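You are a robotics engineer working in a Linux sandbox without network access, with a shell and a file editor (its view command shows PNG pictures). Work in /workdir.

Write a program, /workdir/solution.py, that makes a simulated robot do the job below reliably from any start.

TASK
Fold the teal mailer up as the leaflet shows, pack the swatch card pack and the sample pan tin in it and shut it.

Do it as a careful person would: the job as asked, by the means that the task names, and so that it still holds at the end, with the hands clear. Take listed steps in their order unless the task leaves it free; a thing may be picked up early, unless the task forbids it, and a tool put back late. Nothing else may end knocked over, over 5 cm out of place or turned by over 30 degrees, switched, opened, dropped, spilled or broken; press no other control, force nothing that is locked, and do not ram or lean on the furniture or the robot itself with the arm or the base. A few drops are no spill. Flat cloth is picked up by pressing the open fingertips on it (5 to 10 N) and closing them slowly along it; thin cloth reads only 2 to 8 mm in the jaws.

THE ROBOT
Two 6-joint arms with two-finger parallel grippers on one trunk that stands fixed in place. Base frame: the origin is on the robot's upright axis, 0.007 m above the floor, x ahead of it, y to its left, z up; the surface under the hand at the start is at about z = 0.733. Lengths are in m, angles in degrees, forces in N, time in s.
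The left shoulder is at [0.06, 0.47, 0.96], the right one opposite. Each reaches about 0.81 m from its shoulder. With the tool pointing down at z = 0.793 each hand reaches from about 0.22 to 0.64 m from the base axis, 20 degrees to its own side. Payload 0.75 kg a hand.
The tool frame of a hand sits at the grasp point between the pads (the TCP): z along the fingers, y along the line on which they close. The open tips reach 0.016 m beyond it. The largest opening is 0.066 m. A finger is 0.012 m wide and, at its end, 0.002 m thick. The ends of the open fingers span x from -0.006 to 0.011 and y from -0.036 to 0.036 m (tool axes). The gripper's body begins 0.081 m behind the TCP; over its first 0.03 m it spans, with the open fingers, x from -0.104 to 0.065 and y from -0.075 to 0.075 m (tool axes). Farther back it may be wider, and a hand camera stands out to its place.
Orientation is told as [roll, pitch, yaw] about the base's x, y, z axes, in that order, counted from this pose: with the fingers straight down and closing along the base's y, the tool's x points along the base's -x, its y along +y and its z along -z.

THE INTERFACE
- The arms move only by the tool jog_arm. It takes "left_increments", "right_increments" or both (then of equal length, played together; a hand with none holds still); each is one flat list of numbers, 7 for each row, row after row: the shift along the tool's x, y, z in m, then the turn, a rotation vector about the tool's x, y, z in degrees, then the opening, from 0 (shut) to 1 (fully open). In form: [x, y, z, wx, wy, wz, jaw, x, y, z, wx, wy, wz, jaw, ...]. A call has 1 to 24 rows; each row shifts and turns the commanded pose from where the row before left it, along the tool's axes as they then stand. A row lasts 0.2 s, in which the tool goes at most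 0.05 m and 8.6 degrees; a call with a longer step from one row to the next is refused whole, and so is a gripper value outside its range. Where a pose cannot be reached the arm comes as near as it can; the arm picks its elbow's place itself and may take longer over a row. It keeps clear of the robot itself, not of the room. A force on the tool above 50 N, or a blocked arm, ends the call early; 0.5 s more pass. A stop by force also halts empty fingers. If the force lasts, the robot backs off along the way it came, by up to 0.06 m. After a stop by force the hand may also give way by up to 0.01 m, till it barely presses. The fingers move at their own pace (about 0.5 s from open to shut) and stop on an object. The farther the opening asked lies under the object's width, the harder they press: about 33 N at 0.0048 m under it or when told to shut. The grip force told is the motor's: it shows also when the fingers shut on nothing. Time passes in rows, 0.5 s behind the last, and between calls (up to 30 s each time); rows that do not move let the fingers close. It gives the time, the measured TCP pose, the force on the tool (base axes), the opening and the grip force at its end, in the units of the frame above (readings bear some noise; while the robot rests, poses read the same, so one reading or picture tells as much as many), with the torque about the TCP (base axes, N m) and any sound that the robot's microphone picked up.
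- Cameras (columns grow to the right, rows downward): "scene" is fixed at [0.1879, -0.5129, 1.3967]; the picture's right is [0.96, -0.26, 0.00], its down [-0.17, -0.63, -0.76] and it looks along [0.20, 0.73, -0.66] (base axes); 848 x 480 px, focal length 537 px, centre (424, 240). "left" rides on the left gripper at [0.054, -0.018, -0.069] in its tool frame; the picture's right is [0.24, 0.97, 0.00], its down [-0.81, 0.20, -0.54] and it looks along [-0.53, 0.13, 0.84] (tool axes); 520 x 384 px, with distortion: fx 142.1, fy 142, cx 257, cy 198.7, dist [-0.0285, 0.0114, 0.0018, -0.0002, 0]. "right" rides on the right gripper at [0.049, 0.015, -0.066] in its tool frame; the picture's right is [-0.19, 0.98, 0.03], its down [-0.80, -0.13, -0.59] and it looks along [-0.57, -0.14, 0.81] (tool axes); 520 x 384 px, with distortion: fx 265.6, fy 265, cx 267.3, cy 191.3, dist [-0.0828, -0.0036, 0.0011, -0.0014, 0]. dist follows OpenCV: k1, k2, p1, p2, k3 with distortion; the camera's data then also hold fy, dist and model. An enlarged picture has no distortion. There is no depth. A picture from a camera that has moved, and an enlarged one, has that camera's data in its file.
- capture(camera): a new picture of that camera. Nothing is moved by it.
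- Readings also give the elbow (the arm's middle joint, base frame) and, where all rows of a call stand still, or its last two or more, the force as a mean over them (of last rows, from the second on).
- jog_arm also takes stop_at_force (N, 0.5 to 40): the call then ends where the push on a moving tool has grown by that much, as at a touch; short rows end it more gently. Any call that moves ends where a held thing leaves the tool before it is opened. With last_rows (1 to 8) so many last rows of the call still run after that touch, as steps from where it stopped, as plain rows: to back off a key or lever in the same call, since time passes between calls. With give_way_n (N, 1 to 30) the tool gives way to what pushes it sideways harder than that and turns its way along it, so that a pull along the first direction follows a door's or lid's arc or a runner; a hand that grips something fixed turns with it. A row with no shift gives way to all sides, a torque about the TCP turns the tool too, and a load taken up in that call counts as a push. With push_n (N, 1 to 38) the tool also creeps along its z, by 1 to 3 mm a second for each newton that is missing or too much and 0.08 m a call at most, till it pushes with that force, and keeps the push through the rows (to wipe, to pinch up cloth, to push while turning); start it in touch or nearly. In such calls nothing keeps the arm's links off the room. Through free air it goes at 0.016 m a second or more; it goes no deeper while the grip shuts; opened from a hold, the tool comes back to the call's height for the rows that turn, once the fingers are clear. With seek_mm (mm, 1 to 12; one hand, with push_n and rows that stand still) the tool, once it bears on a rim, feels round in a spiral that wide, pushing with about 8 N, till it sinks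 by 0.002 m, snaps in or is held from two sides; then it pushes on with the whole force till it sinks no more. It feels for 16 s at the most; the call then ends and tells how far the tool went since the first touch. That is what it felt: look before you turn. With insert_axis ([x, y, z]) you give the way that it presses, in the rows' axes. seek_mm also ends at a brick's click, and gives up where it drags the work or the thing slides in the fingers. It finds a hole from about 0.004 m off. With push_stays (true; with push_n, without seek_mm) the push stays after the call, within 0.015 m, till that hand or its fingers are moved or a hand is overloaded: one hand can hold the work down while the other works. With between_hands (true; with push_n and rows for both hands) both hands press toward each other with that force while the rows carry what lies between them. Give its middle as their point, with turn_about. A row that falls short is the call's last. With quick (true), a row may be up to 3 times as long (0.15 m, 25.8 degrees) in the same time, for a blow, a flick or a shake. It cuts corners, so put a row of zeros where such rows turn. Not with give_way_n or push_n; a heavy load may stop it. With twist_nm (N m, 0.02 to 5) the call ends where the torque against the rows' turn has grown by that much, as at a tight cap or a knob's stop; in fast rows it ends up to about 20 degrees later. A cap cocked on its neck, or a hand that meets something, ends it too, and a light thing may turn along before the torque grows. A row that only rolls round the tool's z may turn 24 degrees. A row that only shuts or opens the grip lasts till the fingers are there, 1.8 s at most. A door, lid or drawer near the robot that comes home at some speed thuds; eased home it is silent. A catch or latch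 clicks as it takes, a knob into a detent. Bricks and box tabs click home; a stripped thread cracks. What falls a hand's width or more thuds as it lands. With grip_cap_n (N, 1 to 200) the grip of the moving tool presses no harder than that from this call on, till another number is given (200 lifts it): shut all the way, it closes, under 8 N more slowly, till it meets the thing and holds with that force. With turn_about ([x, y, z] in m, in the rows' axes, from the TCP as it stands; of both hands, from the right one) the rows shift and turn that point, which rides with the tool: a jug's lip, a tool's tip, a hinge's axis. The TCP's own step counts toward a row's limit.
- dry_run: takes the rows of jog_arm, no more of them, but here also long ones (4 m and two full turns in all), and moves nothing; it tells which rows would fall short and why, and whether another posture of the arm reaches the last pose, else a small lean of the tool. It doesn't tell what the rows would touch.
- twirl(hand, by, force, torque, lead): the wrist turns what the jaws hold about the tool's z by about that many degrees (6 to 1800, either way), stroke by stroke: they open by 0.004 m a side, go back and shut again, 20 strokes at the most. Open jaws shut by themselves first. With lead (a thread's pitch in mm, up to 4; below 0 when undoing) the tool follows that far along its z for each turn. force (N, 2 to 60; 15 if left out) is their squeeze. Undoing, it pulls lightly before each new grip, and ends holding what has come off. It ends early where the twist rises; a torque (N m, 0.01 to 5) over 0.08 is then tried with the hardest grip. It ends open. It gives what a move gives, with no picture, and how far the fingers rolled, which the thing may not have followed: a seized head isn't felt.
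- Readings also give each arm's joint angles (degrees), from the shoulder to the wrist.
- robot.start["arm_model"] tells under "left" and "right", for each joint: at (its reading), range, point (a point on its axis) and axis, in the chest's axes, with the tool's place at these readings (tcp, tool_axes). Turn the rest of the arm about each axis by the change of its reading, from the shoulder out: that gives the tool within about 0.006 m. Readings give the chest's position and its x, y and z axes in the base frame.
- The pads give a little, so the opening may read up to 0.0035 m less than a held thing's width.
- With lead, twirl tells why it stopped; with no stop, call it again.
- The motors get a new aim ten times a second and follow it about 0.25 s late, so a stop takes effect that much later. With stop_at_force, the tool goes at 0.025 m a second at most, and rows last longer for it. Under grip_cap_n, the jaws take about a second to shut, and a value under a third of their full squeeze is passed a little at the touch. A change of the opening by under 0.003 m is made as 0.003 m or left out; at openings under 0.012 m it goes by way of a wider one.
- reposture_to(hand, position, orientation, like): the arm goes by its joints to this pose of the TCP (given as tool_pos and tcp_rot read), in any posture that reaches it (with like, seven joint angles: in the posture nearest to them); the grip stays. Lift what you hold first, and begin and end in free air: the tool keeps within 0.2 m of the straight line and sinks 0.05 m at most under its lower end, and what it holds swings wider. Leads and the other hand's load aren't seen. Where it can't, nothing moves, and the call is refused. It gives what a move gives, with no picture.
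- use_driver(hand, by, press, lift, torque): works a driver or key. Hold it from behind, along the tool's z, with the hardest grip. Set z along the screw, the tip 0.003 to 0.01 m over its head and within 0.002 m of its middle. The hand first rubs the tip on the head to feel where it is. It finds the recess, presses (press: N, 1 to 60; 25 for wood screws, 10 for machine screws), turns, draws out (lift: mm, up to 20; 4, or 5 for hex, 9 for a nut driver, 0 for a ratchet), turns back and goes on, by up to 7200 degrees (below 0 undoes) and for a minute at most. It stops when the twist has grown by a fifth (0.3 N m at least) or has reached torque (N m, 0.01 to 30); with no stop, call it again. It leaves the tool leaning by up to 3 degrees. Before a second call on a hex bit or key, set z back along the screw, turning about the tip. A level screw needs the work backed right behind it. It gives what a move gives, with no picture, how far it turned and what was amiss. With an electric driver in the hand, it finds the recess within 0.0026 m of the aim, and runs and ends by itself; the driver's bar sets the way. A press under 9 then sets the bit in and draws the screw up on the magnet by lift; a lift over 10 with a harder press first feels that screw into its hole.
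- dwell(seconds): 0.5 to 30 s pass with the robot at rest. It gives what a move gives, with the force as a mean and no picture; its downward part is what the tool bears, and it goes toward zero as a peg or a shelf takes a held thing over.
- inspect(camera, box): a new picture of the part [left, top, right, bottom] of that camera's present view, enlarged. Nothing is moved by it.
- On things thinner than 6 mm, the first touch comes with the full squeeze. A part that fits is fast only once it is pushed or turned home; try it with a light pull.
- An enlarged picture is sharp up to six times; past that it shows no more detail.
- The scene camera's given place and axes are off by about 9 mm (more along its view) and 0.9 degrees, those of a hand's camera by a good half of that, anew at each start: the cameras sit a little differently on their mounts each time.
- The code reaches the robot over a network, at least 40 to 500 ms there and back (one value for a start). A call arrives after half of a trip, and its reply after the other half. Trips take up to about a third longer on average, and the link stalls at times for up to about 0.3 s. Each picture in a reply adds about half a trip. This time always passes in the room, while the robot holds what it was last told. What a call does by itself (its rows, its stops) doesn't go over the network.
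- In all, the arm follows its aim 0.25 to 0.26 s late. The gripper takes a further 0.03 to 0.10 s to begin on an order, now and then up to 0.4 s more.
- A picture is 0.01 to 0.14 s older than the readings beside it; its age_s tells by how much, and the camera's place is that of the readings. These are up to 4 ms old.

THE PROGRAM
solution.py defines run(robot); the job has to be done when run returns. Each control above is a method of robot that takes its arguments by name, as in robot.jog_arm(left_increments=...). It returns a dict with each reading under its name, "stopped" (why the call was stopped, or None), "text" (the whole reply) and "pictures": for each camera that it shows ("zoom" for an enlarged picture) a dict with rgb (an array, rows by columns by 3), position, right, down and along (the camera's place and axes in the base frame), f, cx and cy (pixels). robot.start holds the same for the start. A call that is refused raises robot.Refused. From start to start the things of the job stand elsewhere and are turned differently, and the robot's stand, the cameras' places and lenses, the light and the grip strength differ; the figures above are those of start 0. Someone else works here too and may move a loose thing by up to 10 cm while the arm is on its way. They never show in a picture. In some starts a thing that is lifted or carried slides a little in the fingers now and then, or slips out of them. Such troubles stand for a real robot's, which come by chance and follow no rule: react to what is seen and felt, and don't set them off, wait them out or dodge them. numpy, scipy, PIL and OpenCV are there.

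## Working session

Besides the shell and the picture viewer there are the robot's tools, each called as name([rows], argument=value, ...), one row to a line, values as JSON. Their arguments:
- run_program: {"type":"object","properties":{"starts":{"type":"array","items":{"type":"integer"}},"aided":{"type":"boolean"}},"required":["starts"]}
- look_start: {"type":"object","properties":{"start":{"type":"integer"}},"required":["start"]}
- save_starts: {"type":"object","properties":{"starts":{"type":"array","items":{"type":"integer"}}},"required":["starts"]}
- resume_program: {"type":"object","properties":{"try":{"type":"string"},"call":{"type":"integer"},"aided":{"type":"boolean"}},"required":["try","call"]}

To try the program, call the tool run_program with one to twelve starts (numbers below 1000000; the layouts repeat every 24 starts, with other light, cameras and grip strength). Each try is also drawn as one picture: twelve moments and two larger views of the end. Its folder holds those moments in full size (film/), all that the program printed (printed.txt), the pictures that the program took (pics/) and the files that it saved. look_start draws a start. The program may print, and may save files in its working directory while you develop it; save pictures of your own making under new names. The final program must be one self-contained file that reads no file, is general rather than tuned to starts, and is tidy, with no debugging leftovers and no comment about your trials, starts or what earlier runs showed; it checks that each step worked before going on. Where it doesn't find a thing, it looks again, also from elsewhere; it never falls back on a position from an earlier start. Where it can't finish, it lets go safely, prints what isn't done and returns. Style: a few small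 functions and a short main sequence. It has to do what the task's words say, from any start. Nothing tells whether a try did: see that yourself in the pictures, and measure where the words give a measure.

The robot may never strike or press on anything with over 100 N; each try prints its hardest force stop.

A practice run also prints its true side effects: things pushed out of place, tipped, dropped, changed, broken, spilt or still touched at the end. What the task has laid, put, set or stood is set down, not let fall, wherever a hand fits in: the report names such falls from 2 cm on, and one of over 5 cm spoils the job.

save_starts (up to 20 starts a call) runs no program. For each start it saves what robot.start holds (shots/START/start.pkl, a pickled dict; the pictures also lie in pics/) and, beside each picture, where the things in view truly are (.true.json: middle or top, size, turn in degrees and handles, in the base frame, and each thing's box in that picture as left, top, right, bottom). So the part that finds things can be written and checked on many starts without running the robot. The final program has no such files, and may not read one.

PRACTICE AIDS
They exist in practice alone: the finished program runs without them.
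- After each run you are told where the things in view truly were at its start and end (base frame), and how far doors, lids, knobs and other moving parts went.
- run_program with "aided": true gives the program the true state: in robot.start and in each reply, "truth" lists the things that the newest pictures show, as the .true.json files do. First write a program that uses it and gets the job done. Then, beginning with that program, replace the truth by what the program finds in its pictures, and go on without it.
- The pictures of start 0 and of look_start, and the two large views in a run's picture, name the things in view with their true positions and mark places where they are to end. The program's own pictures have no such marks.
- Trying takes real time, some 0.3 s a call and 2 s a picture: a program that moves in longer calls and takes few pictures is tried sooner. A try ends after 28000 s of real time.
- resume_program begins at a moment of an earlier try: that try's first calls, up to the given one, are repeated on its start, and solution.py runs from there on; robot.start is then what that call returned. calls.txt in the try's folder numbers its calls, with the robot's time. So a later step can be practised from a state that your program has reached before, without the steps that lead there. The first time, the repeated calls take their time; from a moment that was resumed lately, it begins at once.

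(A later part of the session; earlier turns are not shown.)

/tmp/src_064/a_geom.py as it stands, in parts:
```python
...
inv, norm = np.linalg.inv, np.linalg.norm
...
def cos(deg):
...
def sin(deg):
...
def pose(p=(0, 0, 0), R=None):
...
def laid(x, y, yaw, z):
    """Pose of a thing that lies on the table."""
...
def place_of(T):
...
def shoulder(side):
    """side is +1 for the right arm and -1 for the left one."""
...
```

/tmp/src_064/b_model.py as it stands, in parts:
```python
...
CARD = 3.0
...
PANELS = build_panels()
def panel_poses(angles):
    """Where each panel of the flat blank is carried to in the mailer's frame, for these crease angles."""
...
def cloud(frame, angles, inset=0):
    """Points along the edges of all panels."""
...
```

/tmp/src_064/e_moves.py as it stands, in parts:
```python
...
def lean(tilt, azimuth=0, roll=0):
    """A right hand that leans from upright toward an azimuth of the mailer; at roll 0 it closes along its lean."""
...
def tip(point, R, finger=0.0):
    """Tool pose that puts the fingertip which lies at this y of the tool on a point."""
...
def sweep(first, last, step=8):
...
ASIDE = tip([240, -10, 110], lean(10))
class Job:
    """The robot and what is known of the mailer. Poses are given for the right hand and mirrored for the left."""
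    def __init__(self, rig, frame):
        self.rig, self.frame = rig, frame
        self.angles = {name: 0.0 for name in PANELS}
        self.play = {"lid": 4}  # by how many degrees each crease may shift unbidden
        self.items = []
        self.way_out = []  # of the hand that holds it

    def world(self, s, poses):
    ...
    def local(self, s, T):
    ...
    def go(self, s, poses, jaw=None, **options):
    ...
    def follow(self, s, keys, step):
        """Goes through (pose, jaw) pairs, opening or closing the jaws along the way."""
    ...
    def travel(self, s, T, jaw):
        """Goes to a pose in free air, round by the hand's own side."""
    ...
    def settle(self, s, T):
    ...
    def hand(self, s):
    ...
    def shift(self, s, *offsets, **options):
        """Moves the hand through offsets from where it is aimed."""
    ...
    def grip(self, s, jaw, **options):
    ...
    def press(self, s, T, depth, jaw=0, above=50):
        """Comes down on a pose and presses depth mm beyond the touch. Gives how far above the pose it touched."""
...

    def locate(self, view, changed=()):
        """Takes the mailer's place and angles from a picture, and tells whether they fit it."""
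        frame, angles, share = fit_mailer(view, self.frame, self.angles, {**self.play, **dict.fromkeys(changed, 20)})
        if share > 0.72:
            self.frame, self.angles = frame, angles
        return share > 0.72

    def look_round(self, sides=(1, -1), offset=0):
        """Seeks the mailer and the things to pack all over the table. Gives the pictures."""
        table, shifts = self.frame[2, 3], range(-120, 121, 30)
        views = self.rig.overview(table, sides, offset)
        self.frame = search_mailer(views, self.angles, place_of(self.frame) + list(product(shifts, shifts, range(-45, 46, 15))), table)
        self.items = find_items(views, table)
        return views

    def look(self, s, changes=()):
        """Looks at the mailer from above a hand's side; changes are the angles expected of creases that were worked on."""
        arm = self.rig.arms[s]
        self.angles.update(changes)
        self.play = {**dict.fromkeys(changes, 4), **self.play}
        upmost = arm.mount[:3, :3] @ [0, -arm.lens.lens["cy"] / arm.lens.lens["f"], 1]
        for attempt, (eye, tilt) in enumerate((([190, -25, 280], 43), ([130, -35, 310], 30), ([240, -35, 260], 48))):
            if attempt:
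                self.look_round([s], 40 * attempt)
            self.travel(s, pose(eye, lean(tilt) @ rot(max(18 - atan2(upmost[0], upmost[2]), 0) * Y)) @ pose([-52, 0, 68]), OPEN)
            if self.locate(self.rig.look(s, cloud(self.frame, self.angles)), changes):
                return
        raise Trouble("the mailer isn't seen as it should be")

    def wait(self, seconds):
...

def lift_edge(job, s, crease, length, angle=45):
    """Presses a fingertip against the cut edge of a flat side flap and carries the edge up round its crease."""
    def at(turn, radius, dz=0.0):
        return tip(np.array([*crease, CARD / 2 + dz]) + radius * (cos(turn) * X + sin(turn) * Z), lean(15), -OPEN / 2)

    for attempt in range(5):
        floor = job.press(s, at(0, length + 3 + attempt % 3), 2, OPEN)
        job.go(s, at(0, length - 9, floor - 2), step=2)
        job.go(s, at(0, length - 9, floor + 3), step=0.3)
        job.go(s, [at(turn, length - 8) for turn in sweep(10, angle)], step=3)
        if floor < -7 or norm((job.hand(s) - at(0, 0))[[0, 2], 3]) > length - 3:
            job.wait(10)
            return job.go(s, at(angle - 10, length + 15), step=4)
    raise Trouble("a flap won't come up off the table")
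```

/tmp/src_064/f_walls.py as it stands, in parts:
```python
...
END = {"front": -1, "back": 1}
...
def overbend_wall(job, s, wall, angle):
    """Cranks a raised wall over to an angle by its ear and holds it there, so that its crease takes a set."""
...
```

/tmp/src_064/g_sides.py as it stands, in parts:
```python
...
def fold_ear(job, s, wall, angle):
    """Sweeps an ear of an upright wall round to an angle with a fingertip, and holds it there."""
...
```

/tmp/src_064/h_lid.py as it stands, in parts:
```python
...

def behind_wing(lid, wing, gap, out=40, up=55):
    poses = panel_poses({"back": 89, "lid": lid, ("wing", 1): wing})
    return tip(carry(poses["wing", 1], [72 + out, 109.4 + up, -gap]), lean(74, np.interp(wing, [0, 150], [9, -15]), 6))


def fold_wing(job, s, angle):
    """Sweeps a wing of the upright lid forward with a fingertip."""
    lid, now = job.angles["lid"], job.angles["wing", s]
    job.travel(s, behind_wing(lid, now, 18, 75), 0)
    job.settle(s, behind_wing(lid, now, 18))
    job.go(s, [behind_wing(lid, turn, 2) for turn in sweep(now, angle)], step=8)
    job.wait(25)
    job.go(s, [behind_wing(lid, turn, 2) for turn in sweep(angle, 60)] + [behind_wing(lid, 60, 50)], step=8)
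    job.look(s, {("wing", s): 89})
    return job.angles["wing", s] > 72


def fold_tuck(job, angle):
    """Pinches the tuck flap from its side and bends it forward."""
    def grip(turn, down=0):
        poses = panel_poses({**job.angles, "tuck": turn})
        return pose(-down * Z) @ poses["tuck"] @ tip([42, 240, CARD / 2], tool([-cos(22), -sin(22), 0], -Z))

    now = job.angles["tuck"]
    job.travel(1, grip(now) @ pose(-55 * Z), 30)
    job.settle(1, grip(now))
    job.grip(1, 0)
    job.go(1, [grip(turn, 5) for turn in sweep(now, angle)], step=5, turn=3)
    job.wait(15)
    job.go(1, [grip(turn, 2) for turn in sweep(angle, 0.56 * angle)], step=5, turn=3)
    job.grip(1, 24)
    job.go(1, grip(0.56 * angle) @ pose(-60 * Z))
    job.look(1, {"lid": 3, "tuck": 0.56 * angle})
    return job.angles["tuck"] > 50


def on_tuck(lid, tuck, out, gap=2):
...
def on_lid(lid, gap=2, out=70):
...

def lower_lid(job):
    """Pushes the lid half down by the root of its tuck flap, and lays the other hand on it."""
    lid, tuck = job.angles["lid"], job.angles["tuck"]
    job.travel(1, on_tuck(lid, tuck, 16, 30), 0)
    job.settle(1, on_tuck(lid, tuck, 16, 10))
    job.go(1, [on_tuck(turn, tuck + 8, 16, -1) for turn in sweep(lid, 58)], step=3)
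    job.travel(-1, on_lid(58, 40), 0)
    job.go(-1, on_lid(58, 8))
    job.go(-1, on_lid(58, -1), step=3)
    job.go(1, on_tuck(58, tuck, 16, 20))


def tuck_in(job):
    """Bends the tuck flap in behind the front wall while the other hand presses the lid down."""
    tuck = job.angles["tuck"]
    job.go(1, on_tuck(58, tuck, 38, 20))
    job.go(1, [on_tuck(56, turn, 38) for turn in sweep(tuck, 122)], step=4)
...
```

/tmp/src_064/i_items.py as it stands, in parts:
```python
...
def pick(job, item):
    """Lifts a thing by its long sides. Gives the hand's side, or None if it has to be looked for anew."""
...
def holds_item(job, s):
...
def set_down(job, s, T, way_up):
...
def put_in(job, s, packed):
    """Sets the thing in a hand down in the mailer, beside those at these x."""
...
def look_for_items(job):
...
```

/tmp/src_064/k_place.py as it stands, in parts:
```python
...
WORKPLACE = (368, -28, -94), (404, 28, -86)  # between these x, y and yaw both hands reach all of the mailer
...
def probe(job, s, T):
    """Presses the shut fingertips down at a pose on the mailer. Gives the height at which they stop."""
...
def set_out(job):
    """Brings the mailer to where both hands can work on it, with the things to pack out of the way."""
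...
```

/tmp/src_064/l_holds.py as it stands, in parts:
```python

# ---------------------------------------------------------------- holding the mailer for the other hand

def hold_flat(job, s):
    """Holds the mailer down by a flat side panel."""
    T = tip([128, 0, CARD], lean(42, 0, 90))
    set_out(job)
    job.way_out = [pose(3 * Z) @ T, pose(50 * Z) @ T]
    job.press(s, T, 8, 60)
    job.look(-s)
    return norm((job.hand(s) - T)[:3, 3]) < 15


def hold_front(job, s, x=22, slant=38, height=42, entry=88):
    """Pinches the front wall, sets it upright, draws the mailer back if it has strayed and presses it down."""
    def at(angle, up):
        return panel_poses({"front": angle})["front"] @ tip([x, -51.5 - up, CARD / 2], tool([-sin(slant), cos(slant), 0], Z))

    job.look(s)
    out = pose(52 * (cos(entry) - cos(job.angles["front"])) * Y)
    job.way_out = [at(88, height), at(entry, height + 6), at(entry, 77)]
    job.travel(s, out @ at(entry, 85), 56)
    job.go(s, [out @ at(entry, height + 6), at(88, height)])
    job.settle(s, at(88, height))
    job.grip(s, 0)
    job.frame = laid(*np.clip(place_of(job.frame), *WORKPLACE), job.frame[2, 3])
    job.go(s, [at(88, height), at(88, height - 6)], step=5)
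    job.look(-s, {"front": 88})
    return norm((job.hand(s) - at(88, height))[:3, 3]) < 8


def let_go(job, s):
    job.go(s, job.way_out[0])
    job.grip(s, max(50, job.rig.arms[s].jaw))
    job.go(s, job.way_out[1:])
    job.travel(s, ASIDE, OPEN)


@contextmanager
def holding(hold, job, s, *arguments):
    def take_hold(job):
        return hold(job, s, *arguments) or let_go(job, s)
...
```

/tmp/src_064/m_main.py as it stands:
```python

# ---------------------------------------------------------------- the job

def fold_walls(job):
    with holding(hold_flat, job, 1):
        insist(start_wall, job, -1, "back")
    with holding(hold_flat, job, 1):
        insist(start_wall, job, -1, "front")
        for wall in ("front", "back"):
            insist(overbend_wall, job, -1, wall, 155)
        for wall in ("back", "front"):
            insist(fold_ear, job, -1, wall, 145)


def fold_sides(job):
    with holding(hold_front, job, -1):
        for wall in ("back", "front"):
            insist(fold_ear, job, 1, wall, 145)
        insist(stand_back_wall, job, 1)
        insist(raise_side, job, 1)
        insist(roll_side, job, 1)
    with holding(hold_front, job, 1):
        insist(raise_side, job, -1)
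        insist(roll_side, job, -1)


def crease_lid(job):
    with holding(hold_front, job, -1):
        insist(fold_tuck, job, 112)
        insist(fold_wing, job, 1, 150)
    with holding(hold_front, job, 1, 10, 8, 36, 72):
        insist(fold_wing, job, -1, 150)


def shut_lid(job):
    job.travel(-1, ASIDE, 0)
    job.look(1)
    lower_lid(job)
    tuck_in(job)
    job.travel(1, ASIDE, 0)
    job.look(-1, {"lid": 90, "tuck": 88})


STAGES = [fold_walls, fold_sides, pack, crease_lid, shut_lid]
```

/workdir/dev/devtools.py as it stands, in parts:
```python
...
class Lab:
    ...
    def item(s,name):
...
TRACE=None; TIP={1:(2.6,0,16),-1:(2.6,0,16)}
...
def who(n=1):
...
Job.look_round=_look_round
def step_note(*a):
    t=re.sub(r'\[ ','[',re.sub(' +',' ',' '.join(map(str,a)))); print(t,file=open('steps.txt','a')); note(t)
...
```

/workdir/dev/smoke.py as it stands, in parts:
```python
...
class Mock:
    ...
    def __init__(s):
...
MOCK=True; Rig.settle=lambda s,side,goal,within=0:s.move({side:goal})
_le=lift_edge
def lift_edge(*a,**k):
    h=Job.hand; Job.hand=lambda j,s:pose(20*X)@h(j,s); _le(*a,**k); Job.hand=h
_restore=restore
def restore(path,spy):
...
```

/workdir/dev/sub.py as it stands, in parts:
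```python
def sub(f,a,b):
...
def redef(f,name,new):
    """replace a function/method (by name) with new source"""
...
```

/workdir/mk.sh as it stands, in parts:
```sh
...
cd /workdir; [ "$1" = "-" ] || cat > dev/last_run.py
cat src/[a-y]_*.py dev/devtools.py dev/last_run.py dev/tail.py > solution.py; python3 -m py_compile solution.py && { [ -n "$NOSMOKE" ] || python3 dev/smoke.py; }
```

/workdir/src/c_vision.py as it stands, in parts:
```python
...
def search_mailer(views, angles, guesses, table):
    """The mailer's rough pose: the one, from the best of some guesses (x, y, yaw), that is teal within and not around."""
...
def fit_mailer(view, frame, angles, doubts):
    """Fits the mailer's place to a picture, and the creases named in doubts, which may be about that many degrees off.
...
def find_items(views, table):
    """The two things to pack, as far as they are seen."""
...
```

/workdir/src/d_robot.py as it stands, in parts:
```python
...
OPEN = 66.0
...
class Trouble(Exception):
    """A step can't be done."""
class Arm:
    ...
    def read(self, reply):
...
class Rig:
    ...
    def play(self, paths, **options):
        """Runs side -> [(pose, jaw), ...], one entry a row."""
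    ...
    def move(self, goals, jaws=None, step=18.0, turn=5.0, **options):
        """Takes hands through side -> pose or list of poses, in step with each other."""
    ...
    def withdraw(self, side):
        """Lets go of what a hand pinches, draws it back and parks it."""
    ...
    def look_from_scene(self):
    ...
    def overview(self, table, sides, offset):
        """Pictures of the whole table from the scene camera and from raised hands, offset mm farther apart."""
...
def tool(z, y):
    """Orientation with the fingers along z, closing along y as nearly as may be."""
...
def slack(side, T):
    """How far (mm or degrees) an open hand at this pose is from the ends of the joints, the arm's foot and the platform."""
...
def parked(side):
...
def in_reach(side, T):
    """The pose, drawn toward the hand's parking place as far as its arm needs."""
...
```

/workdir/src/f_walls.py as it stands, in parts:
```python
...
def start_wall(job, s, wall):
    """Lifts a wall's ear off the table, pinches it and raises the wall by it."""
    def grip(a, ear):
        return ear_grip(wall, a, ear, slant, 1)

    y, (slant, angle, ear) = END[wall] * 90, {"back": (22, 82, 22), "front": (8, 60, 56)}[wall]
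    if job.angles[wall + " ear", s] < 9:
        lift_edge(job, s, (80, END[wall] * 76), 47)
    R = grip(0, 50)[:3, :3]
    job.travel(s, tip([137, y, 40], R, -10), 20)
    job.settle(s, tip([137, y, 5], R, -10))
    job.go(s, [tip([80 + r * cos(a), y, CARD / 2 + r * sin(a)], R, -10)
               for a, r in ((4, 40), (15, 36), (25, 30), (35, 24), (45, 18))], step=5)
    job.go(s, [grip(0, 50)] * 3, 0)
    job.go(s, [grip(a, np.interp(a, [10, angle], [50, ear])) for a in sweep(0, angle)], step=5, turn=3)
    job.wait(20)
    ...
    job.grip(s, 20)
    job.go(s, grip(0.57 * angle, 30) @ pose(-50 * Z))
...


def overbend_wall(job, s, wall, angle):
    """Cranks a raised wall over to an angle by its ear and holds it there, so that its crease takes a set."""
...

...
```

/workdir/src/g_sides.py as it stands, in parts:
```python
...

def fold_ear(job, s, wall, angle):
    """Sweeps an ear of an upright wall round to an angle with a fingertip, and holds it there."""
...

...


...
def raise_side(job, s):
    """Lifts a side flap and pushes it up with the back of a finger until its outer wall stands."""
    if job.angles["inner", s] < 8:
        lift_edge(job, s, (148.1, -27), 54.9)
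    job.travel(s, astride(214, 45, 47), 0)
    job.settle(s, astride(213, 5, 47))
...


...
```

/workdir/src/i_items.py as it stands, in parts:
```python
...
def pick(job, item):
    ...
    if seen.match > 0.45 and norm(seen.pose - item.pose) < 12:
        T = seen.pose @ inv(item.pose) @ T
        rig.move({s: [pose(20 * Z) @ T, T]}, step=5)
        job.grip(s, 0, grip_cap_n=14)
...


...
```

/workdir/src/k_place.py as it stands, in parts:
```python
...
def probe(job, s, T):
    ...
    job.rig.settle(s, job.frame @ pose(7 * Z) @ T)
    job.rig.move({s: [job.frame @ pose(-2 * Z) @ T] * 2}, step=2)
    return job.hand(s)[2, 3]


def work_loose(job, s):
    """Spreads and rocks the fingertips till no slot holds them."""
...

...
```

```bash
cd /workdir && wc -l src/e_moves.py && python3 - <<'E'
exec(open('dev/sub.py').read())
sub('e',"""        self.play = {"lid": 4}  # by how many degrees each crease may shift unbidden
        self.items = []
        self.way_out = []  # of the hand that holds it
""","""        self.play = {"base": 0, "lid": 4}  # by how many degrees each crease may shift unbidden
        self.items = []
        self.origin = None  # where a hand took the thing that it carries
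        self.holder, self.way_out = 0, []  # the side of the hand that holds the mailer, and its way off it
""")
redef('e','locate','''
    def locate(self, view, changed=()):
        """Takes the mailer's place and angles from a picture, and tells whether they fit it."""
        doubts = {**self.play, **{name: 5 * self.play.get(name, 4) for name in changed}}
        frame, angles, share = fit_mailer(view, self.frame, self.angles, {name: by for name, by in doubts.items() if by})
        if share > 0.72:
            self.frame, self.angles = frame, angles
        return share > 0.72

    def seek(self, views, reach):
        """Takes the mailer's rough place from pictures, up to reach mm from where it was."""
        shifts = range(-reach, reach + 1, 30)
        guesses = place_of(self.frame) + list(product(shifts, shifts, range(-45, 46, 15)))
        self.frame = search_mailer(views, self.angles, guesses, self.frame[2, 3])
''')
redef('e','look_round','''
    def look_round(self, sides=(1, -1), offset=0):
        """Seeks the mailer and the things to pack all over the table. Gives the pictures."""
        views = self.rig.overview(self.frame[2, 3], sides, offset)
        self.seek(views, 120)
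        self.items = find_items(views, self.frame[2, 3])
        return views
''')
sub('e',"def look(self, s, changes=()):","def look(self, s, changes=(), unsure=False):")
sub('e',"cloud(self.frame, self.angles)), changes):","cloud(self.frame, self.angles)), PANELS if unsure or attempt > 1 else changes):")
redef('e','insist','''
def insist(job, step, *arguments, tries=3):
    """Does a step, and again while it tells that it hasn't worked."""
    if not any(step(job, *arguments) for _ in range(tries)):
        raise Trouble("the step '%s' didn't work" % step.__name__.replace("_", " "))
''')
redef('e','lift_edge','''
def lift_edge(job, s, flap, y):
    """Presses a fingertip against the cut edge of a flat side flap and carries the edge up round its crease."""
    def at(turn, beyond=0.0, dz=0.0, force=0.0):
        out = cos(turn) * X + sin(turn) * Z
        push = -force * (out + y / 250 * Y)
        give = push / 1.4 + swing * (swing @ push)
        return tip(hinge + (length + beyond) * out + give + dz * Z, lean(15), -OPEN / 2)

    _, crease, _, outline = PANELS[flap, 1]
    hinge, length = crease + y * Y, outline[:, 0].max() - crease[0]
    swing = np.cross(Z, hinge + length * X - job.local(s, pose(shoulder(s)))[:3, 3]) / 420  # the way the arm gives most
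    if job.angles[flap, s] < 9:
        floor = job.press(s, at(0, 4), 2, OPEN)
        job.go(s, [at(0, 0, floor - 2), at(0, -1, floor - 1.5, 9)], step=2)
        job.go(s, at(0, -1, floor + 3, 9), step=0.3)
        job.go(s, [at(turn, -1, 0, 9) for turn in sweep(10, 45)], step=3)
        job.wait(10)
        job.go(s, [at(40, 2), at(35, 15)], step=4)
        job.look(s, {(flap, s): 15})
    return job.angles[flap, s] >= 9
''')
sub('f',"""    if job.angles[wall + " ear", s] < 9:
        lift_edge(job, s, (80, END[wall] * 76), 47)
""","""    insist(job, lift_edge, s, wall + " ear", END[wall] * 76, tries=5)
""")
sub('f',"""    job.travel(s, tip([137, y, 40], R, -10), 20)
    job.settle(s, tip([137, y, 5], R, -10))
    job.go(s, [tip([80 + r * cos(a), y, CARD / 2 + r * sin(a)], R, -10)
               for a, r in ((4, 40), (15, 36), (25, 30), (35, 24), (45, 18))], step=5)
""","""    job.travel(s, tip([137, y, 40], R, -20), 40)
    job.settle(s, tip([137, y, 5], R, -20))
    job.follow(s, [(tip([80 + r * cos(a), y, CARD / 2 + r * sin(a)], R, -jaw / 2), jaw)
                   for a, r, jaw in ((4, 40, 40), (15, 36, 36), (25, 30, 30), (35, 24, 24), (45, 18, 20))], step=5)
""")
sub('f',"def overbend_wall(job, s, wall, angle):","def overbend_wall(job, s, wall, angle=155):")
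sub('g',"def fold_ear(job, s, wall, angle):","def fold_ear(job, s, wall, angle=145):")
sub('g',"""    if job.angles["inner", s] < 8:
        lift_edge(job, s, (148.1, -27), 54.9)
""","""    insist(job, lift_edge, s, "inner", -27, tries=5)
""")
sub('h',"def fold_wing(job, s, angle):","def fold_wing(job, s, angle=153):")
sub('h',"def fold_tuck(job, angle):","def fold_tuck(job, angle=112):")
redef('k','work_loose','')
redef('k','drag','''
def enter_slot(job, s, T):
    """Feels about a pose on the mailer till the shut fingertips sink into the slot there."""
    beside = probe(job, s, pose(-8 * X) @ T)
    return any(probe(job, s, pose(dx * X) @ T) < beside - 1.5 for dx in (0.3, -1.7, 2.3, -3.7, 4.3))


def reached(s, held, frames):
    return list(takewhile(lambda frame: slack(s, frame @ held) > 0, frames))


def slide(job, s, T, frames):
    """Takes the mailer through poses by the fingertips in its slot, making up for their play as the pictures show it."""
    rig, held = job.rig, T
    for part in (*np.array_split(frames, 1 + len(frames) // 8), frames[-1:], frames[-1:]):
        if not (part := reached(s, held, part)):
            break
        rig.move({s: [frame @ held for frame in part]}, step=6, turn=3)
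        job.frame = part[-1]
        job.seek([rig.look_from_scene(), rig.look(s)], 0)
        held = inv(job.frame) @ rig.arms[s].aim
        if norm((held - T)[:3, 3]) > 16:
            return
    rig.move({s: job.frame @ T}, step=3, turn=3)


def drag(job, path):
    """Slides the mailer along a path by a slot of its base, as far as one arm reaches."""
    rig = job.rig
    slots = [(s, tip([76.75 * x, 0, -0.5], tool(-Z, e * X))) for s, x, e in product((1, -1), repeat=3)]
    s, T = max(slots, key=lambda slot: len(reached(*slot, path)) + min(slack(slot[0], frame @ slot[1]) for frame in path) / 1000)
    if not (frames := reached(s, T, path)):
        raise Trouble("the mailer lies out of reach")
    rig.travel(s, in_reach(s, job.frame @ pose(120 * Z) @ T), OPEN, parked(s))
    if job.locate(rig.look(s)) and norm((job.frame - path[0])[:2, 3]) < 15:
        if enter_slot(job, s, T):
            slide(job, s, T, frames)
        job.shift(s, 60 * Z, step=6)
''')
sub('k',"job.frame @ pose(-2 * Z) @ T] * 2","job.frame @ pose(-1.5 * Z) @ T] * 2")
open('src/l_holds.py','w').write('''# ---------------------------------------------------------------- holding the mailer for the other hand

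def hold_flat(job, s):
    """Holds the mailer down by a flat side panel."""
    T = tip([128, 0, CARD], lean(42, 0, 90))
    let_go(job)
    if job.angles["back"] < 60:
        set_out(job)
    job.holder, job.way_out = s, [pose(3 * Z) @ T, pose(50 * Z) @ T]
    job.press(s, T, 10, 60)
    job.look(-s)
    return norm((job.hand(s) - T)[:3, 3]) < 15


def hold_front(job, s, x=22, slant=38, height=42, entry=88):
    """Pinches the front wall, sets it upright, draws the mailer back if it has strayed and presses it down."""
    def at(angle, up):
        return panel_poses({"front": angle})["front"] @ tip([x, -51.5 - up, CARD / 2], tool([-sin(slant), cos(slant), 0], Z))

    let_go(job)
    job.look(s)
    out = pose(52 * (cos(entry) - cos(job.angles["front"])) * Y)
    job.travel(s, out @ at(entry, 85), 56)
    job.holder, job.way_out = s, [at(88, height), at(entry, height + 6), at(entry, 77), pose([110, -15, 25]) @ at(entry, 77)]
    job.go(s, [out @ at(entry, height + 6), at(88, height)])
    job.settle(s, at(88, height))
    job.grip(s, 0)
    job.frame = laid(*np.clip(place_of(job.frame), *WORKPLACE), job.frame[2, 3])
    job.go(s, [at(88, height), at(88, height - 6)], step=5)
    job.look(-s, {"front": 88})
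    return norm((job.hand(s) - at(88, height))[:3, 3]) < 8


def hold_middle(job, s):
    """Pinches the front wall in between the wings."""
    return hold_front(job, s, 10, 8, 36, 72)


def let_go(job):
    if s := job.holder:
        job.holder = 0
        job.go(s, job.way_out[0])
        job.grip(s, max(50, job.rig.arms[s].jaw))
        job.go(s, job.way_out[1:])
        job.travel(s, ASIDE, OPEN)


def free_hands(job):
    """Puts back a thing that is being carried and takes both hands off the mailer."""
    for s in (1, -1):
        if holds_item(job, s):
            job.shift(s, max(85 - job.hand(s)[2, 3], 0) * Z, step=8)
            job.rig.travel(s, pose(60 * Z) @ job.origin, 0)
            set_down(job, s, job.origin, 60 * Z)
        if s != job.holder:
            job.rig.withdraw(s)
    let_go(job)


def work(job, hold, *steps):
    """Does steps under a hold, if any; each is (function, arguments...). After a mishap it frees the hands, looks and goes on."""
    steps = list(steps)
    for attempt in range(4):
        try:
            if attempt:
                free_hands(job)
                job.look(-hold[1] if hold else 1, unsure=True)
            if hold:
                insist(job, *hold)
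            while steps:
                insist(job, *steps[0])
                del steps[0]
            return let_go(job)
        except Trouble:
            if attempt == 3:
                raise


''')
sub('i',"""        T = seen.pose @ inv(item.pose) @ T
""","""        T = job.origin = seen.pose @ inv(item.pose) @ T
""")
redef('i','pack','''
def pack_items(job):
    """Packs things till both are seen to lie in the mailer."""
    for _ in range(8):
        look_for_items(job)
        places = [place_of(inv(job.frame) @ item.pose) for item in job.items]
        outside = [item for item, (x, y, _) in zip(job.items, places) if abs(x) > 80 or abs(y) > 50]
        if not outside:
            return True
        job.look(1)
        job.rig.travel(1, parked(1), OPEN)
        if s := pick(job, max(outside, key=lambda item: item.length)):
            put_in(job, s, [x for x, y, _ in places if abs(x) <= 80 and abs(y) <= 50])
    return False
''')
redef('h','lower_lid','''
def lower_lid(job):
    """Pushes the lid half down by the root of its tuck flap, and lays the other hand on it. Tells whether the wings went in."""
    lid, tuck = min(job.angles["lid"], 58), job.angles["tuck"]
    job.travel(1, on_tuck(lid, tuck, 16, 30), 0)
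    job.settle(1, on_tuck(lid, tuck, 16, 10))
    job.go(1, [on_tuck(turn, tuck + 8, 16, -1) for turn in sweep(lid, 58)], step=3)
    job.look(-1, {"lid": 57, "tuck": tuck + 14})
    if down := job.angles["lid"] > 45:
        job.travel(-1, on_lid(58, 40), 0)
        job.go(-1, on_lid(58, 8))
        job.go(-1, on_lid(58, -1), step=3)
    job.go(1, on_tuck(58, tuck, 16, 20))
    job.angles["tuck"] = tuck
    return down
''')
open('src/h_lid.py','a').write('''def shut_lid(job):
    """Tries to shut the lid, if the wings stand so that they can go in."""
    if not stray_wings(job):
        if lower_lid(job):
            tuck_in(job)
        for s in (1, -1):
            job.rig.withdraw(s)
        job.look(1, {"lid": 75, "tuck": 80})
    return True


def stray_wings(job):
    """The sides whose wing would come down on the side wall."""
    return [s for s in (1, -1) if job.angles["wing", s] < 80 and job.angles["lid"] < 25]


''')
open('src/m_main.py','w').write('''# ---------------------------------------------------------------- the job

def fold_walls(job):
    work(job, (hold_flat, 1), (start_wall, -1, "back"))
    work(job, (hold_flat, 1), (start_wall, -1, "front"), (overbend_wall, -1, "front"), (overbend_wall, -1, "back"),
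         (fold_ear, -1, "back"), (fold_ear, -1, "front"))


def fold_sides(job):
    work(job, (hold_front, -1), (fold_ear, 1, "back"), (fold_ear, 1, "front"), (stand_back_wall, 1), (raise_side, 1), (roll_side, 1))
    work(job, (hold_front, 1), (raise_side, -1), (roll_side, -1))


def pack(job):
    work(job, None, (pack_items,))


def crease_lid(job):
    work(job, (hold_front, -1), (fold_tuck,), (fold_wing, 1))


def shut(job):
    for _ in range(5):
        for s in stray_wings(job):
            work(job, (hold_middle, -s), (fold_wing, s))
        work(job, None, (check_lid,), (shut_lid,))
        if job.angles["lid"] > 85:
            return
    raise Trouble("the lid doesn't stay shut")


STAGES = [fold_walls, fold_sides, pack, crease_lid, shut]

''')
E
```

```text
135 src/e_moves.py
```

```bash
cd /workdir && python3 - <<'E'
exec(open('dev/sub.py').read())
for n in('lower_lid','shut_lid','stray_wings'): redef('h',n,'')
sub('h','''def behind_wing(''','''AJAR = 53  # the lid's angle at which the wings are in, and the tuck flap can still swing over the front wall


def behind_wing(''')
redef('h','tuck_in','''
def tuck_in(job, s):
    """Bends the tuck flap in behind the front wall while the other hand lowers the lid, and then presses the lid home."""
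    tuck = min(job.angles["tuck"], 70)
    job.go(-s, on_lid(AJAR, -1), step=3)
    job.travel(s, on_tuck(AJAR, tuck, 38, 40), 0)
    job.go(s, [on_tuck(AJAR - 2, turn, 38) for turn in sweep(tuck, 123)], step=4)
    for lid, out in ((57, 38), (62, 35), (68, 29), (73, 22)):
        job.rig.move({s: job.world(s, on_tuck(lid, 123, out)), -s: job.world(-s, on_lid(lid, -2))}, step=2)
    job.shift(s, [0, -30, 20], [90, -45, 60], step=6)
    job.look(s, {"lid": 71, "tuck": 90})
    if job.angles["tuck"] < 88:
        return False
    job.go(-s, [on_lid(turn, -3) for turn in sweep(73, 92)], step=3)
    job.wait(30)
    return True


''')
sub('l','''def let_go(job):''','''def hold_lid(job, s):
    """Lays a fingertip on the lid, which the other hand has pushed half down by the root of its tuck flap."""
    job.travel(s, ASIDE, 0)
    job.look(-s)
    lid, tuck = min(job.angles["lid"], AJAR), job.angles["tuck"]
    job.travel(-s, on_tuck(lid, tuck, 16, 30), 0)
    job.settle(-s, on_tuck(lid, tuck, 16, 10))
    job.go(-s, [on_tuck(turn, tuck + 8, 16, -1) for turn in sweep(lid, AJAR)], step=3)
    job.look(s, {"lid": AJAR, "tuck": tuck + 14})
    job.angles["tuck"] = tuck + 3
    if job.angles["lid"] < 40:  # a wing has come down on a side wall
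        job.shift(-s, [0, -40, 10], [120, -50, 30], step=6)
        for side in (-s, s):
            work(job, (hold_middle, side), (fold_wing, -side, 158))
        return False
    job.travel(s, on_lid(AJAR, 40), 0)
    job.holder, job.way_out = s, [on_lid(AJAR, 30), on_lid(AJAR, 50)]
    job.settle(s, on_lid(AJAR, 8))
    job.go(s, on_lid(AJAR, -1), step=3)
    job.go(-s, on_tuck(AJAR, tuck, 16, 20))
    return True


def let_go(job):''')
redef('m','crease_lid','''
def crease_lid(job):
    work(job, (hold_front, -1), (fold_tuck,), (fold_wing, 1))
    work(job, (hold_middle, 1), (fold_wing, -1))
''')
redef('m','shut','''
def shut(job):
    for _ in range(3):
        work(job, (hold_lid, -1), (tuck_in, 1))
        job.wait(10)
        job.look(1, {"lid": 90, "tuck": 88})
        if job.angles["lid"] > 85:
            return
    raise Trouble("the lid doesn't stay shut")
''')
sub('dev/smoke.py','''_le=lift_edge
def lift_edge(*a,**k):
    h=Job.hand; Job.hand=lambda j,s:pose(20*X)@h(j,s); _le(*a,**k); Job.hand=h
''','')
sub('dev/devtools.py',"def step_note(*a):","""_fh=free_hands
def free_hands(job):
    step_note(TRACE.spy.n,'free_hands',LAST[0]); _fh(job)
LAST=['']
def _ti(s,m): LAST[0]=str(m)[:60]+' @'+' '.join(who(k) for k in(2,1)); Exception.__init__(s,m)
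Trouble.__init__=_ti
def step_note(*a):""")
E
tail -c 200 src/h_lid.py | cat -A | tail -5; ./mk.sh - && python3 dev/audit.py s | grep -E '=-|=[0-4]( |$)' | cut -c1-110
```

```text
        return False$
    job.go(-s, [on_lid(turn, -3) for turn in sweep(73, 92)], step=3)$
    job.wait(30)$
    return True$
$
smoke ok 484
105 start_wall:956 L joint/q1=4
160 start_wall:959 L d405/table=3
174 overbend_wall:977 L f+/Lfe=-5
175 overbend_wall:978 L rail/Linn=2 rail/table=5
192 overbend_wall:977 L f-/Lbe=-5
193 overbend_wall:978 L rail/Linn=2 rail/table=5
197 overbend_wall:981 L f-/Lbe=-3
236 hold_front:1430 L f+/front=-4
263 stand_back_wall:1014 R rail/Rwin=5 joint/q1=4
264 stand_back_wall:1015 R f-/Rwin=-11 rail/Rwin=-1 cam/Rwin=3
294 crease_top:1042 R f-/Rinn=-9 f+/Rinn=-8
295 crease_top:1043 R f-/Rinn=-9 cam/Rinn=-3 rail/Rinn=-1
297 crease_top:1045 R f-/Rinn=-9 f+/Rinn=-4 cam/Rinn=1
299 roll_inner:1057 R f-/Rinn=-7 f+/Rinn=-5 f-/Rtop=-4
301 roll_inner:1058 R f-/Rinn=-12 rail/Rinn=-8 d405/tuck=3
302 roll_inner:1059 R f-/Rfe=-5 rail/Rinn=-9
303 latch_inner:1065 R rail/Rinn=-12
305 latch_inner:1067 R f-/Rfe=-4 rail/Rinn=-13
310 latch_inner:1077 R rail/Rinn=-13
322 let_go:1468 L f+/front=-4
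334 hold_front:1430 R f-/front=-4
362 crease_top:1042 L f+/Linn=-10 f-/Linn=-8
363 crease_top:1043 L f+/Linn=-7 cam/Linn=-3 rail/Linn=-1
365 crease_top:1045 L f+/Linn=-9 f-/Linn=-4 cam/Linn=1
367 roll_inner:1057 L f+/Linn=-9 f-/Linn=-5 f+/Ltop=-4
369 roll_inner:1058 L f+/Linn=-12 rail/Linn=-8 d405/tuck=-4
370 roll_inner:1059 L f+/Lfe=-5 rail/Linn=-9
371 latch_inner:1065 L f-/front=-3 rail/Linn=-12
373 latch_inner:1067 L f+/Lfe=-4 f-/front=-3 rail/Linn=-13
376 latch_inner:1073 L f-/front=-5 f+/Lfe=-4 rail/Linn=-14
377 latch_inner:1076 L f+/Lfe=-4 f-/front=-3 rail/Linn=-13
378 latch_inner:1077 L f-/front=-3 rail/Linn=-13
502 fold_tuck:1137 R f+/tuck=-6
546 let_go:1470 R joint/q5=4
557 hold_lid:1449 R f-/tuck=-7 f+/tuck=-5
568 tuck_in:1160 R f-/tuck=-7 f+/tuck=-7
570 tuck_in:1162 R f+/tuck=-9 f-/tuck=-8
570 tuck_in:1162 L f+/lid=-5
571 tuck_in:1162 R f+/tuck=-9 f-/tuck=-9
571 tuck_in:1162 L f+/lid=-7 f-/lid=-6
572 tuck_in:1162 R f+/tuck=-9 f-/tuck=-8
572 tuck_in:1162 L f+/lid=-8 f-/lid=-6
573 tuck_in:1163 R f-/tuck=-5 f+/tuck=-4
577 tuck_in:1167 L f+/lid=-9 f-/lid=-7
579 let_go:1468 L f+/lid=-4
```

run_program(starts=[2,9,12,13,14,15,16,17,18,20], aided=true)

```text
start 2: the program ran to its end; ended at 2790 s after 896 calls; force stops 0; side effects: post box flap is still touched; picture: runs/065_start2/film.png
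truly, at the start (base frame, m): teal mailer middle [0.408, -0.108, 0.732], turned -176.0 degrees; swatch card pack middle [0.268, -0.359, 0.74], turned -142.0 degrees; teal mailer inside top [0.408, -0.112, 0.734], turned -176.0 degrees; sample pan tin middle [0.622, 0.142, 0.739], turned -36.0 degrees; teal mailer front wall middle [0.402, -0.028, 0.732], turned to 0.0 degrees (shut 90.0, open 0.0); teal mailer left front ear middle [0.505, -0.022, 0.732], turned to -0.0 degrees (shut 90.0, open 0.0); teal mailer right front ear middle [0.3, -0.036, 0.732], turned to -0.0 degrees (shut 90.0, open 0.0); teal mailer tuck flap middle [0.424, -0.342, 0.732], turned to -0.0 degrees (shut 90.0, open 0.0); teal mailer left outer wall middle [0.52, -0.1, 0.732], turned to -0.0 degrees (shut 90.0, open 0.0); teal mailer right outer wall middle [0.296, -0.115, 0.732], turned to -0.0 degrees (shut 90.0, open 0.0); teal mailer left wall top middle [0.552, -0.098, 0.732], turned to -0.0 degrees (shut 90.0, open 0.0); teal mailer lid middle [0.419, -0.267, 0.732], turned to -0.0 degrees (shut 90.0, open 0.0); teal mailer right lid wing middle [0.326, -0.273, 0.732], turned to 0.0 degrees (shut 90.0, open 0.0); teal mailer right wall top middle [0.263, -0.117, 0.732], turned to -0.0 degrees (shut 90.0, open 0.0); teal mailer left inner wall middle [0.584, -0.096, 0.732], turned to -0.0 degrees (shut 90.0, open 0.0); teal mailer left lid wing middle [0.512, -0.261, 0.732], turned to 0.0 degrees (shut 90.0, open 0.0)
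truly, at the end (base frame, m): teal mailer middle [0.539, 0.035, 0.732], turned -94.0 degrees; swatch card pack middle [0.539, 0.074, 0.743], turned -8.0 degrees; sample pan tin middle [0.52, 0.002, 0.742], turned -5.0 degrees; teal mailer tuck flap middle [0.484, 0.039, 0.828], turned to 66.9 degrees (shut 90.0, open 0.0); teal mailer lid middle [0.547, 0.034, 0.817], turned to 57.5 degrees (shut 90.0, open 0.0); teal mailer front wall middle [0.487, 0.039, 0.761], turned to 89.6 degrees (shut 90.0, open 0.0); teal mailer right lid wing middle [0.53, -0.037, 0.799], turned to 89.0 degrees (shut 90.0, open 0.0); teal mailer left lid wing middle [0.541, 0.107, 0.799], turned to 89.2 degrees (shut 90.0, open 0.0); teal mailer right wall top middle [0.532, -0.045, 0.791], turned to 79.7 degrees (shut 90.0, open 0.0); teal mailer left wall top middle [0.545, 0.115, 0.79], turned to 93.9 degrees (shut 90.0, open 0.0); teal mailer right front ear middle [0.503, -0.043, 0.76], turned to 89.5 degrees (shut 90.0, open 0.0); teal mailer right inner wall middle [0.533, -0.041, 0.763], turned to 99.5 degrees (shut 90.0, open 0.0); teal mailer right outer wall middle [0.532, -0.048, 0.762], turned to 89.6 degrees (shut 90.0, open 0.0); teal mailer left inner wall middle [0.545, 0.111, 0.762], turned to 85.3 degrees (shut 90.0, open 0.0); teal mailer left outer wall middle [0.545, 0.118, 0.762], turned to 89.5 degrees (shut 90.0, open 0.0); teal mailer back wall middle [0.59, 0.031, 0.762], turned to 90.8 degrees (shut 90.0, open 0.0)
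truly, parts that move: teal mailer front wall turns from 90 (shut) to 0 (open) degrees: 0 at the start, 0 to 144 on the way, 89.6 at the end; teal mailer left front ear turns from 90 (shut) to 0 (open) degrees: -0 at the start, -21 to 140.3 on the way, 89.4 at the end; teal mailer right front ear turns from 90 (shut) to 0 (open) degrees: -0 at the start, -21.2 to 147.5 on the way, 89.5 at the end; teal mailer tuck flap turns from 90 (shut) to 0 (open) degrees: -0 at the start, -0 to 113.1 on the way, 66.9 at the end; teal mailer left outer wall turns from 90 (shut) to 0 (open) degrees: -0 at the start, -0 to 90.4 on the way, 89.5 at the end; teal mailer right outer wall turns from 90 (shut) to 0 (open) degrees: -0 at the start, -0.9 to 90.7 on the way, 89.6 at the end; teal mailer left wall top turns from 90 (shut) to 0 (open) degrees: -0 at the start, -0 to 98.6 on the way, 93.9 at the end; teal mailer lid turns from 90 (shut) to 0 (open) degrees: -0 at the start, -3.1 to 76.4 on the way, 57.5 at the end

start 9: the program ran to its end; ended at 2015 s after 632 calls; force stops 0; side effects: none; picture: runs/065_start9/film.png
truly, at the start (base frame, m): teal mailer middle [0.313, 0.028, 0.74], turned -107.0 degrees; swatch card pack middle [0.209, -0.367, 0.747], turned 87.0 degrees; teal mailer inside top [0.317, 0.027, 0.742], turned -107.0 degrees; sample pan tin middle [0.442, 0.247, 0.749], turned -177.0 degrees; teal mailer left outer wall middle [0.345, 0.136, 0.74], turned to -0.0 degrees (shut 90.0, open 0.0); teal mailer left wall top middle [0.354, 0.167, 0.74], turned to -0.0 degrees (shut 90.0, open 0.0); teal mailer left back ear middle [0.418, 0.103, 0.74], turned to 0.0 degrees (shut 90.0, open 0.0); teal mailer left front ear middle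 [0.267, 0.149, 0.74], turned to -0.0 degrees (shut 90.0, open 0.0); teal mailer right inner wall middle [0.262, -0.141, 0.74], turned to -0.0 degrees (shut 90.0, open 0.0); teal mailer right wall top middle [0.271, -0.111, 0.74], turned to -0.0 degrees (shut 90.0, open 0.0); teal mailer right back ear middle [0.359, -0.093, 0.74], turned to 0.0 degrees (shut 90.0, open 0.0); teal mailer left inner wall middle [0.364, 0.197, 0.74], turned to -0.0 degrees (shut 90.0, open 0.0); teal mailer right outer wall middle [0.28, -0.08, 0.74], turned to -0.0 degrees (shut 90.0, open 0.0); teal mailer back wall middle [0.39, 0.005, 0.74], turned to -0.0 degrees (shut 90.0, open 0.0); teal mailer front wall middle [0.236, 0.051, 0.74], turned to 0.0 degrees (shut 90.0, open 0.0); teal mailer right lid wing middle [0.439, -0.107, 0.74], turned to 0.0 degrees (shut 90.0, open 0.0)
truly, at the end (base frame, m): teal mailer middle [0.355, -0.017, 0.74], turned -100.0 degrees; swatch card pack middle [0.209, -0.367, 0.747], turned 87.0 degrees; teal mailer inside top [0.359, -0.017, 0.742], turned -100.0 degrees; sample pan tin middle [0.472, 0.323, 0.749], turned -90.0 degrees; teal mailer right lid wing middle [0.389, -0.117, 0.849], turned to 0.8 degrees (shut 90.0, open 0.0); teal mailer lid middle [0.405, -0.025, 0.848], turned to 1.2 degrees (shut 90.0, open 0.0); teal mailer tuck flap middle [0.403, -0.025, 0.924], turned to -0.4 degrees (shut 90.0, open 0.0); teal mailer right wall top middle [0.341, -0.096, 0.798], turned to 93.5 degrees (shut 90.0, open 0.0); teal mailer right outer wall middle [0.341, -0.099, 0.77], turned to 89.5 degrees (shut 90.0, open 0.0); teal mailer right inner wall middle [0.342, -0.092, 0.77], turned to 85.8 degrees (shut 90.0, open 0.0); teal mailer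 back wall middle [0.406, -0.025, 0.77], turned to 90.0 degrees (shut 90.0, open 0.0); teal mailer left lid wing middle [0.42, 0.067, 0.849], turned to -0.0 degrees (shut 90.0, open 0.0); teal mailer front wall middle [0.304, -0.008, 0.769], turned to 89.4 degrees (shut 90.0, open 0.0); teal mailer left wall top middle [0.368, 0.062, 0.799], turned to 80.7 degrees (shut 90.0, open 0.0); teal mailer left inner wall middle [0.368, 0.059, 0.771], turned to 98.5 degrees (shut 90.0, open 0.0); teal mailer left outer wall middle [0.369, 0.066, 0.77], turned to 89.6 degrees (shut 90.0, open 0.0)
truly, parts that move: teal mailer left outer wall turns from 90 (shut) to 0 (open) degrees: -0 at the start, -0.1 to 90.4 on the way, 89.6 at the end; teal mailer left wall top turns from 90 (shut) to 0 (open) degrees: -0 at the start, -0.2 to 94.9 on the way, 80.7 at the end; teal mailer left back ear turns from 90 (shut) to 0 (open) degrees: 0 at the start, -15 to 138.2 on the way, 89.4 at the end; teal mailer left front ear turns from 90 (shut) to 0 (open) degrees: -0 at the start, -14.6 to 143.1 on the way, 89.4 at the end; teal mailer right inner wall turns from 90 (shut) to 0 (open) degrees: -0 at the start, -0 to 110 on the way, 85.8 at the end; teal mailer right wall top turns from 90 (shut) to 0 (open) degrees: -0 at the start, -0 to 97.9 on the way, 93.5 at the end; teal mailer right back ear turns from 90 (shut) to 0 (open) degrees: 0 at the start, -13.5 to 141.4 on the way, 89.4 at the end; teal mailer left inner wall turns from 90 (shut) to 0 (open) degrees: -0 at the start, -0 to 110.1 on the way, 98.5 at the end

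start 12: the program ran to its end; ended at 2229 s after 741 calls; force stops 0; side effects: post box front is still touched; picture: runs/065_start12/film.png
truly, at the start (base frame, m): teal mailer middle [0.404, -0.061, 0.743], turned -32.0 degrees; swatch card pack middle [0.39, -0.317, 0.749], turned 164.0 degrees; teal mailer inside top [0.406, -0.057, 0.744], turned -32.0 degrees; sample pan tin middle [0.368, 0.288, 0.75], turned -149.0 degrees; teal mailer left lid wing middle [0.41, 0.124, 0.743], turned to 0.0 degrees (shut 90.0, open 0.0); teal mailer left back ear middle [0.359, 0.06, 0.743], turned to 0.0 degrees (shut 90.0, open 0.0); teal mailer lid middle [0.489, 0.074, 0.743], turned to -0.0 degrees (shut 90.0, open 0.0); teal mailer tuck flap middle [0.529, 0.138, 0.743], turned to -0.0 degrees (shut 90.0, open 0.0); teal mailer back wall middle [0.447, 0.007, 0.743], turned to -0.0 degrees (shut 90.0, open 0.0); teal mailer left outer wall middle [0.309, -0.001, 0.743], turned to -0.0 degrees (shut 90.0, open 0.0); teal mailer left wall top middle [0.281, 0.016, 0.743], turned to -0.0 degrees (shut 90.0, open 0.0); teal mailer left inner wall middle [0.255, 0.033, 0.743], turned to -0.0 degrees (shut 90.0, open 0.0); teal mailer right lid wing middle [0.568, 0.025, 0.743], turned to 0.0 degrees (shut 90.0, open 0.0); teal mailer front wall middle [0.361, -0.129, 0.743], turned to 0.0 degrees (shut 90.0, open 0.0); teal mailer right front ear middle [0.449, -0.182, 0.743], turned to -0.0 degrees (shut 90.0, open 0.0); teal mailer right back ear middle [0.533, -0.048, 0.743], turned to 0.0 degrees (shut 90.0, open 0.0)
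truly, at the end (base frame, m): teal mailer middle [0.408, -0.02, 0.743], turned -86.0 degrees; swatch card pack middle [0.471, -0.318, 0.749], turned 90.0 degrees; teal mailer inside top [0.412, -0.02, 0.744], turned -86.0 degrees; sample pan tin middle [0.298, 0.32, 0.75], turned 149.0 degrees; teal mailer front wall middle [0.355, -0.024, 0.771], turned to 86.8 degrees (shut 90.0, open 0.0); teal mailer left front ear middle [0.372, 0.061, 0.772], turned to 81.5 degrees (shut 90.0, open 0.0); teal mailer left back ear middle [0.437, 0.066, 0.774], turned to 79.6 degrees (shut 90.0, open 0.0); teal mailer left outer wall middle [0.4, 0.092, 0.743], turned to 0.3 degrees (shut 90.0, open 0.0); teal mailer back wall middle [0.465, -0.016, 0.771], turned to 78.8 degrees (shut 90.0, open 0.0); teal mailer right front ear middle [0.383, -0.102, 0.772], turned to 89.5 degrees (shut 90.0, open 0.0); teal mailer left wall top middle [0.398, 0.124, 0.743], turned to -0.1 degrees (shut 90.0, open 0.0); teal mailer right lid wing middle [0.487, -0.108, 0.849], turned to 0.9 degrees (shut 90.0, open 0.0); teal mailer lid middle [0.481, -0.015, 0.849], turned to 0.0 degrees (shut 90.0, open 0.0); teal mailer right back ear middle [0.449, -0.1, 0.774], turned to 84.3 degrees (shut 90.0, open 0.0); teal mailer left lid wing middle [0.474, 0.078, 0.849], turned to -0.0 degrees (shut 90.0, open 0.0); teal mailer left inner wall middle [0.396, 0.156, 0.743], turned to -0.0 degrees (shut 90.0, open 0.0)
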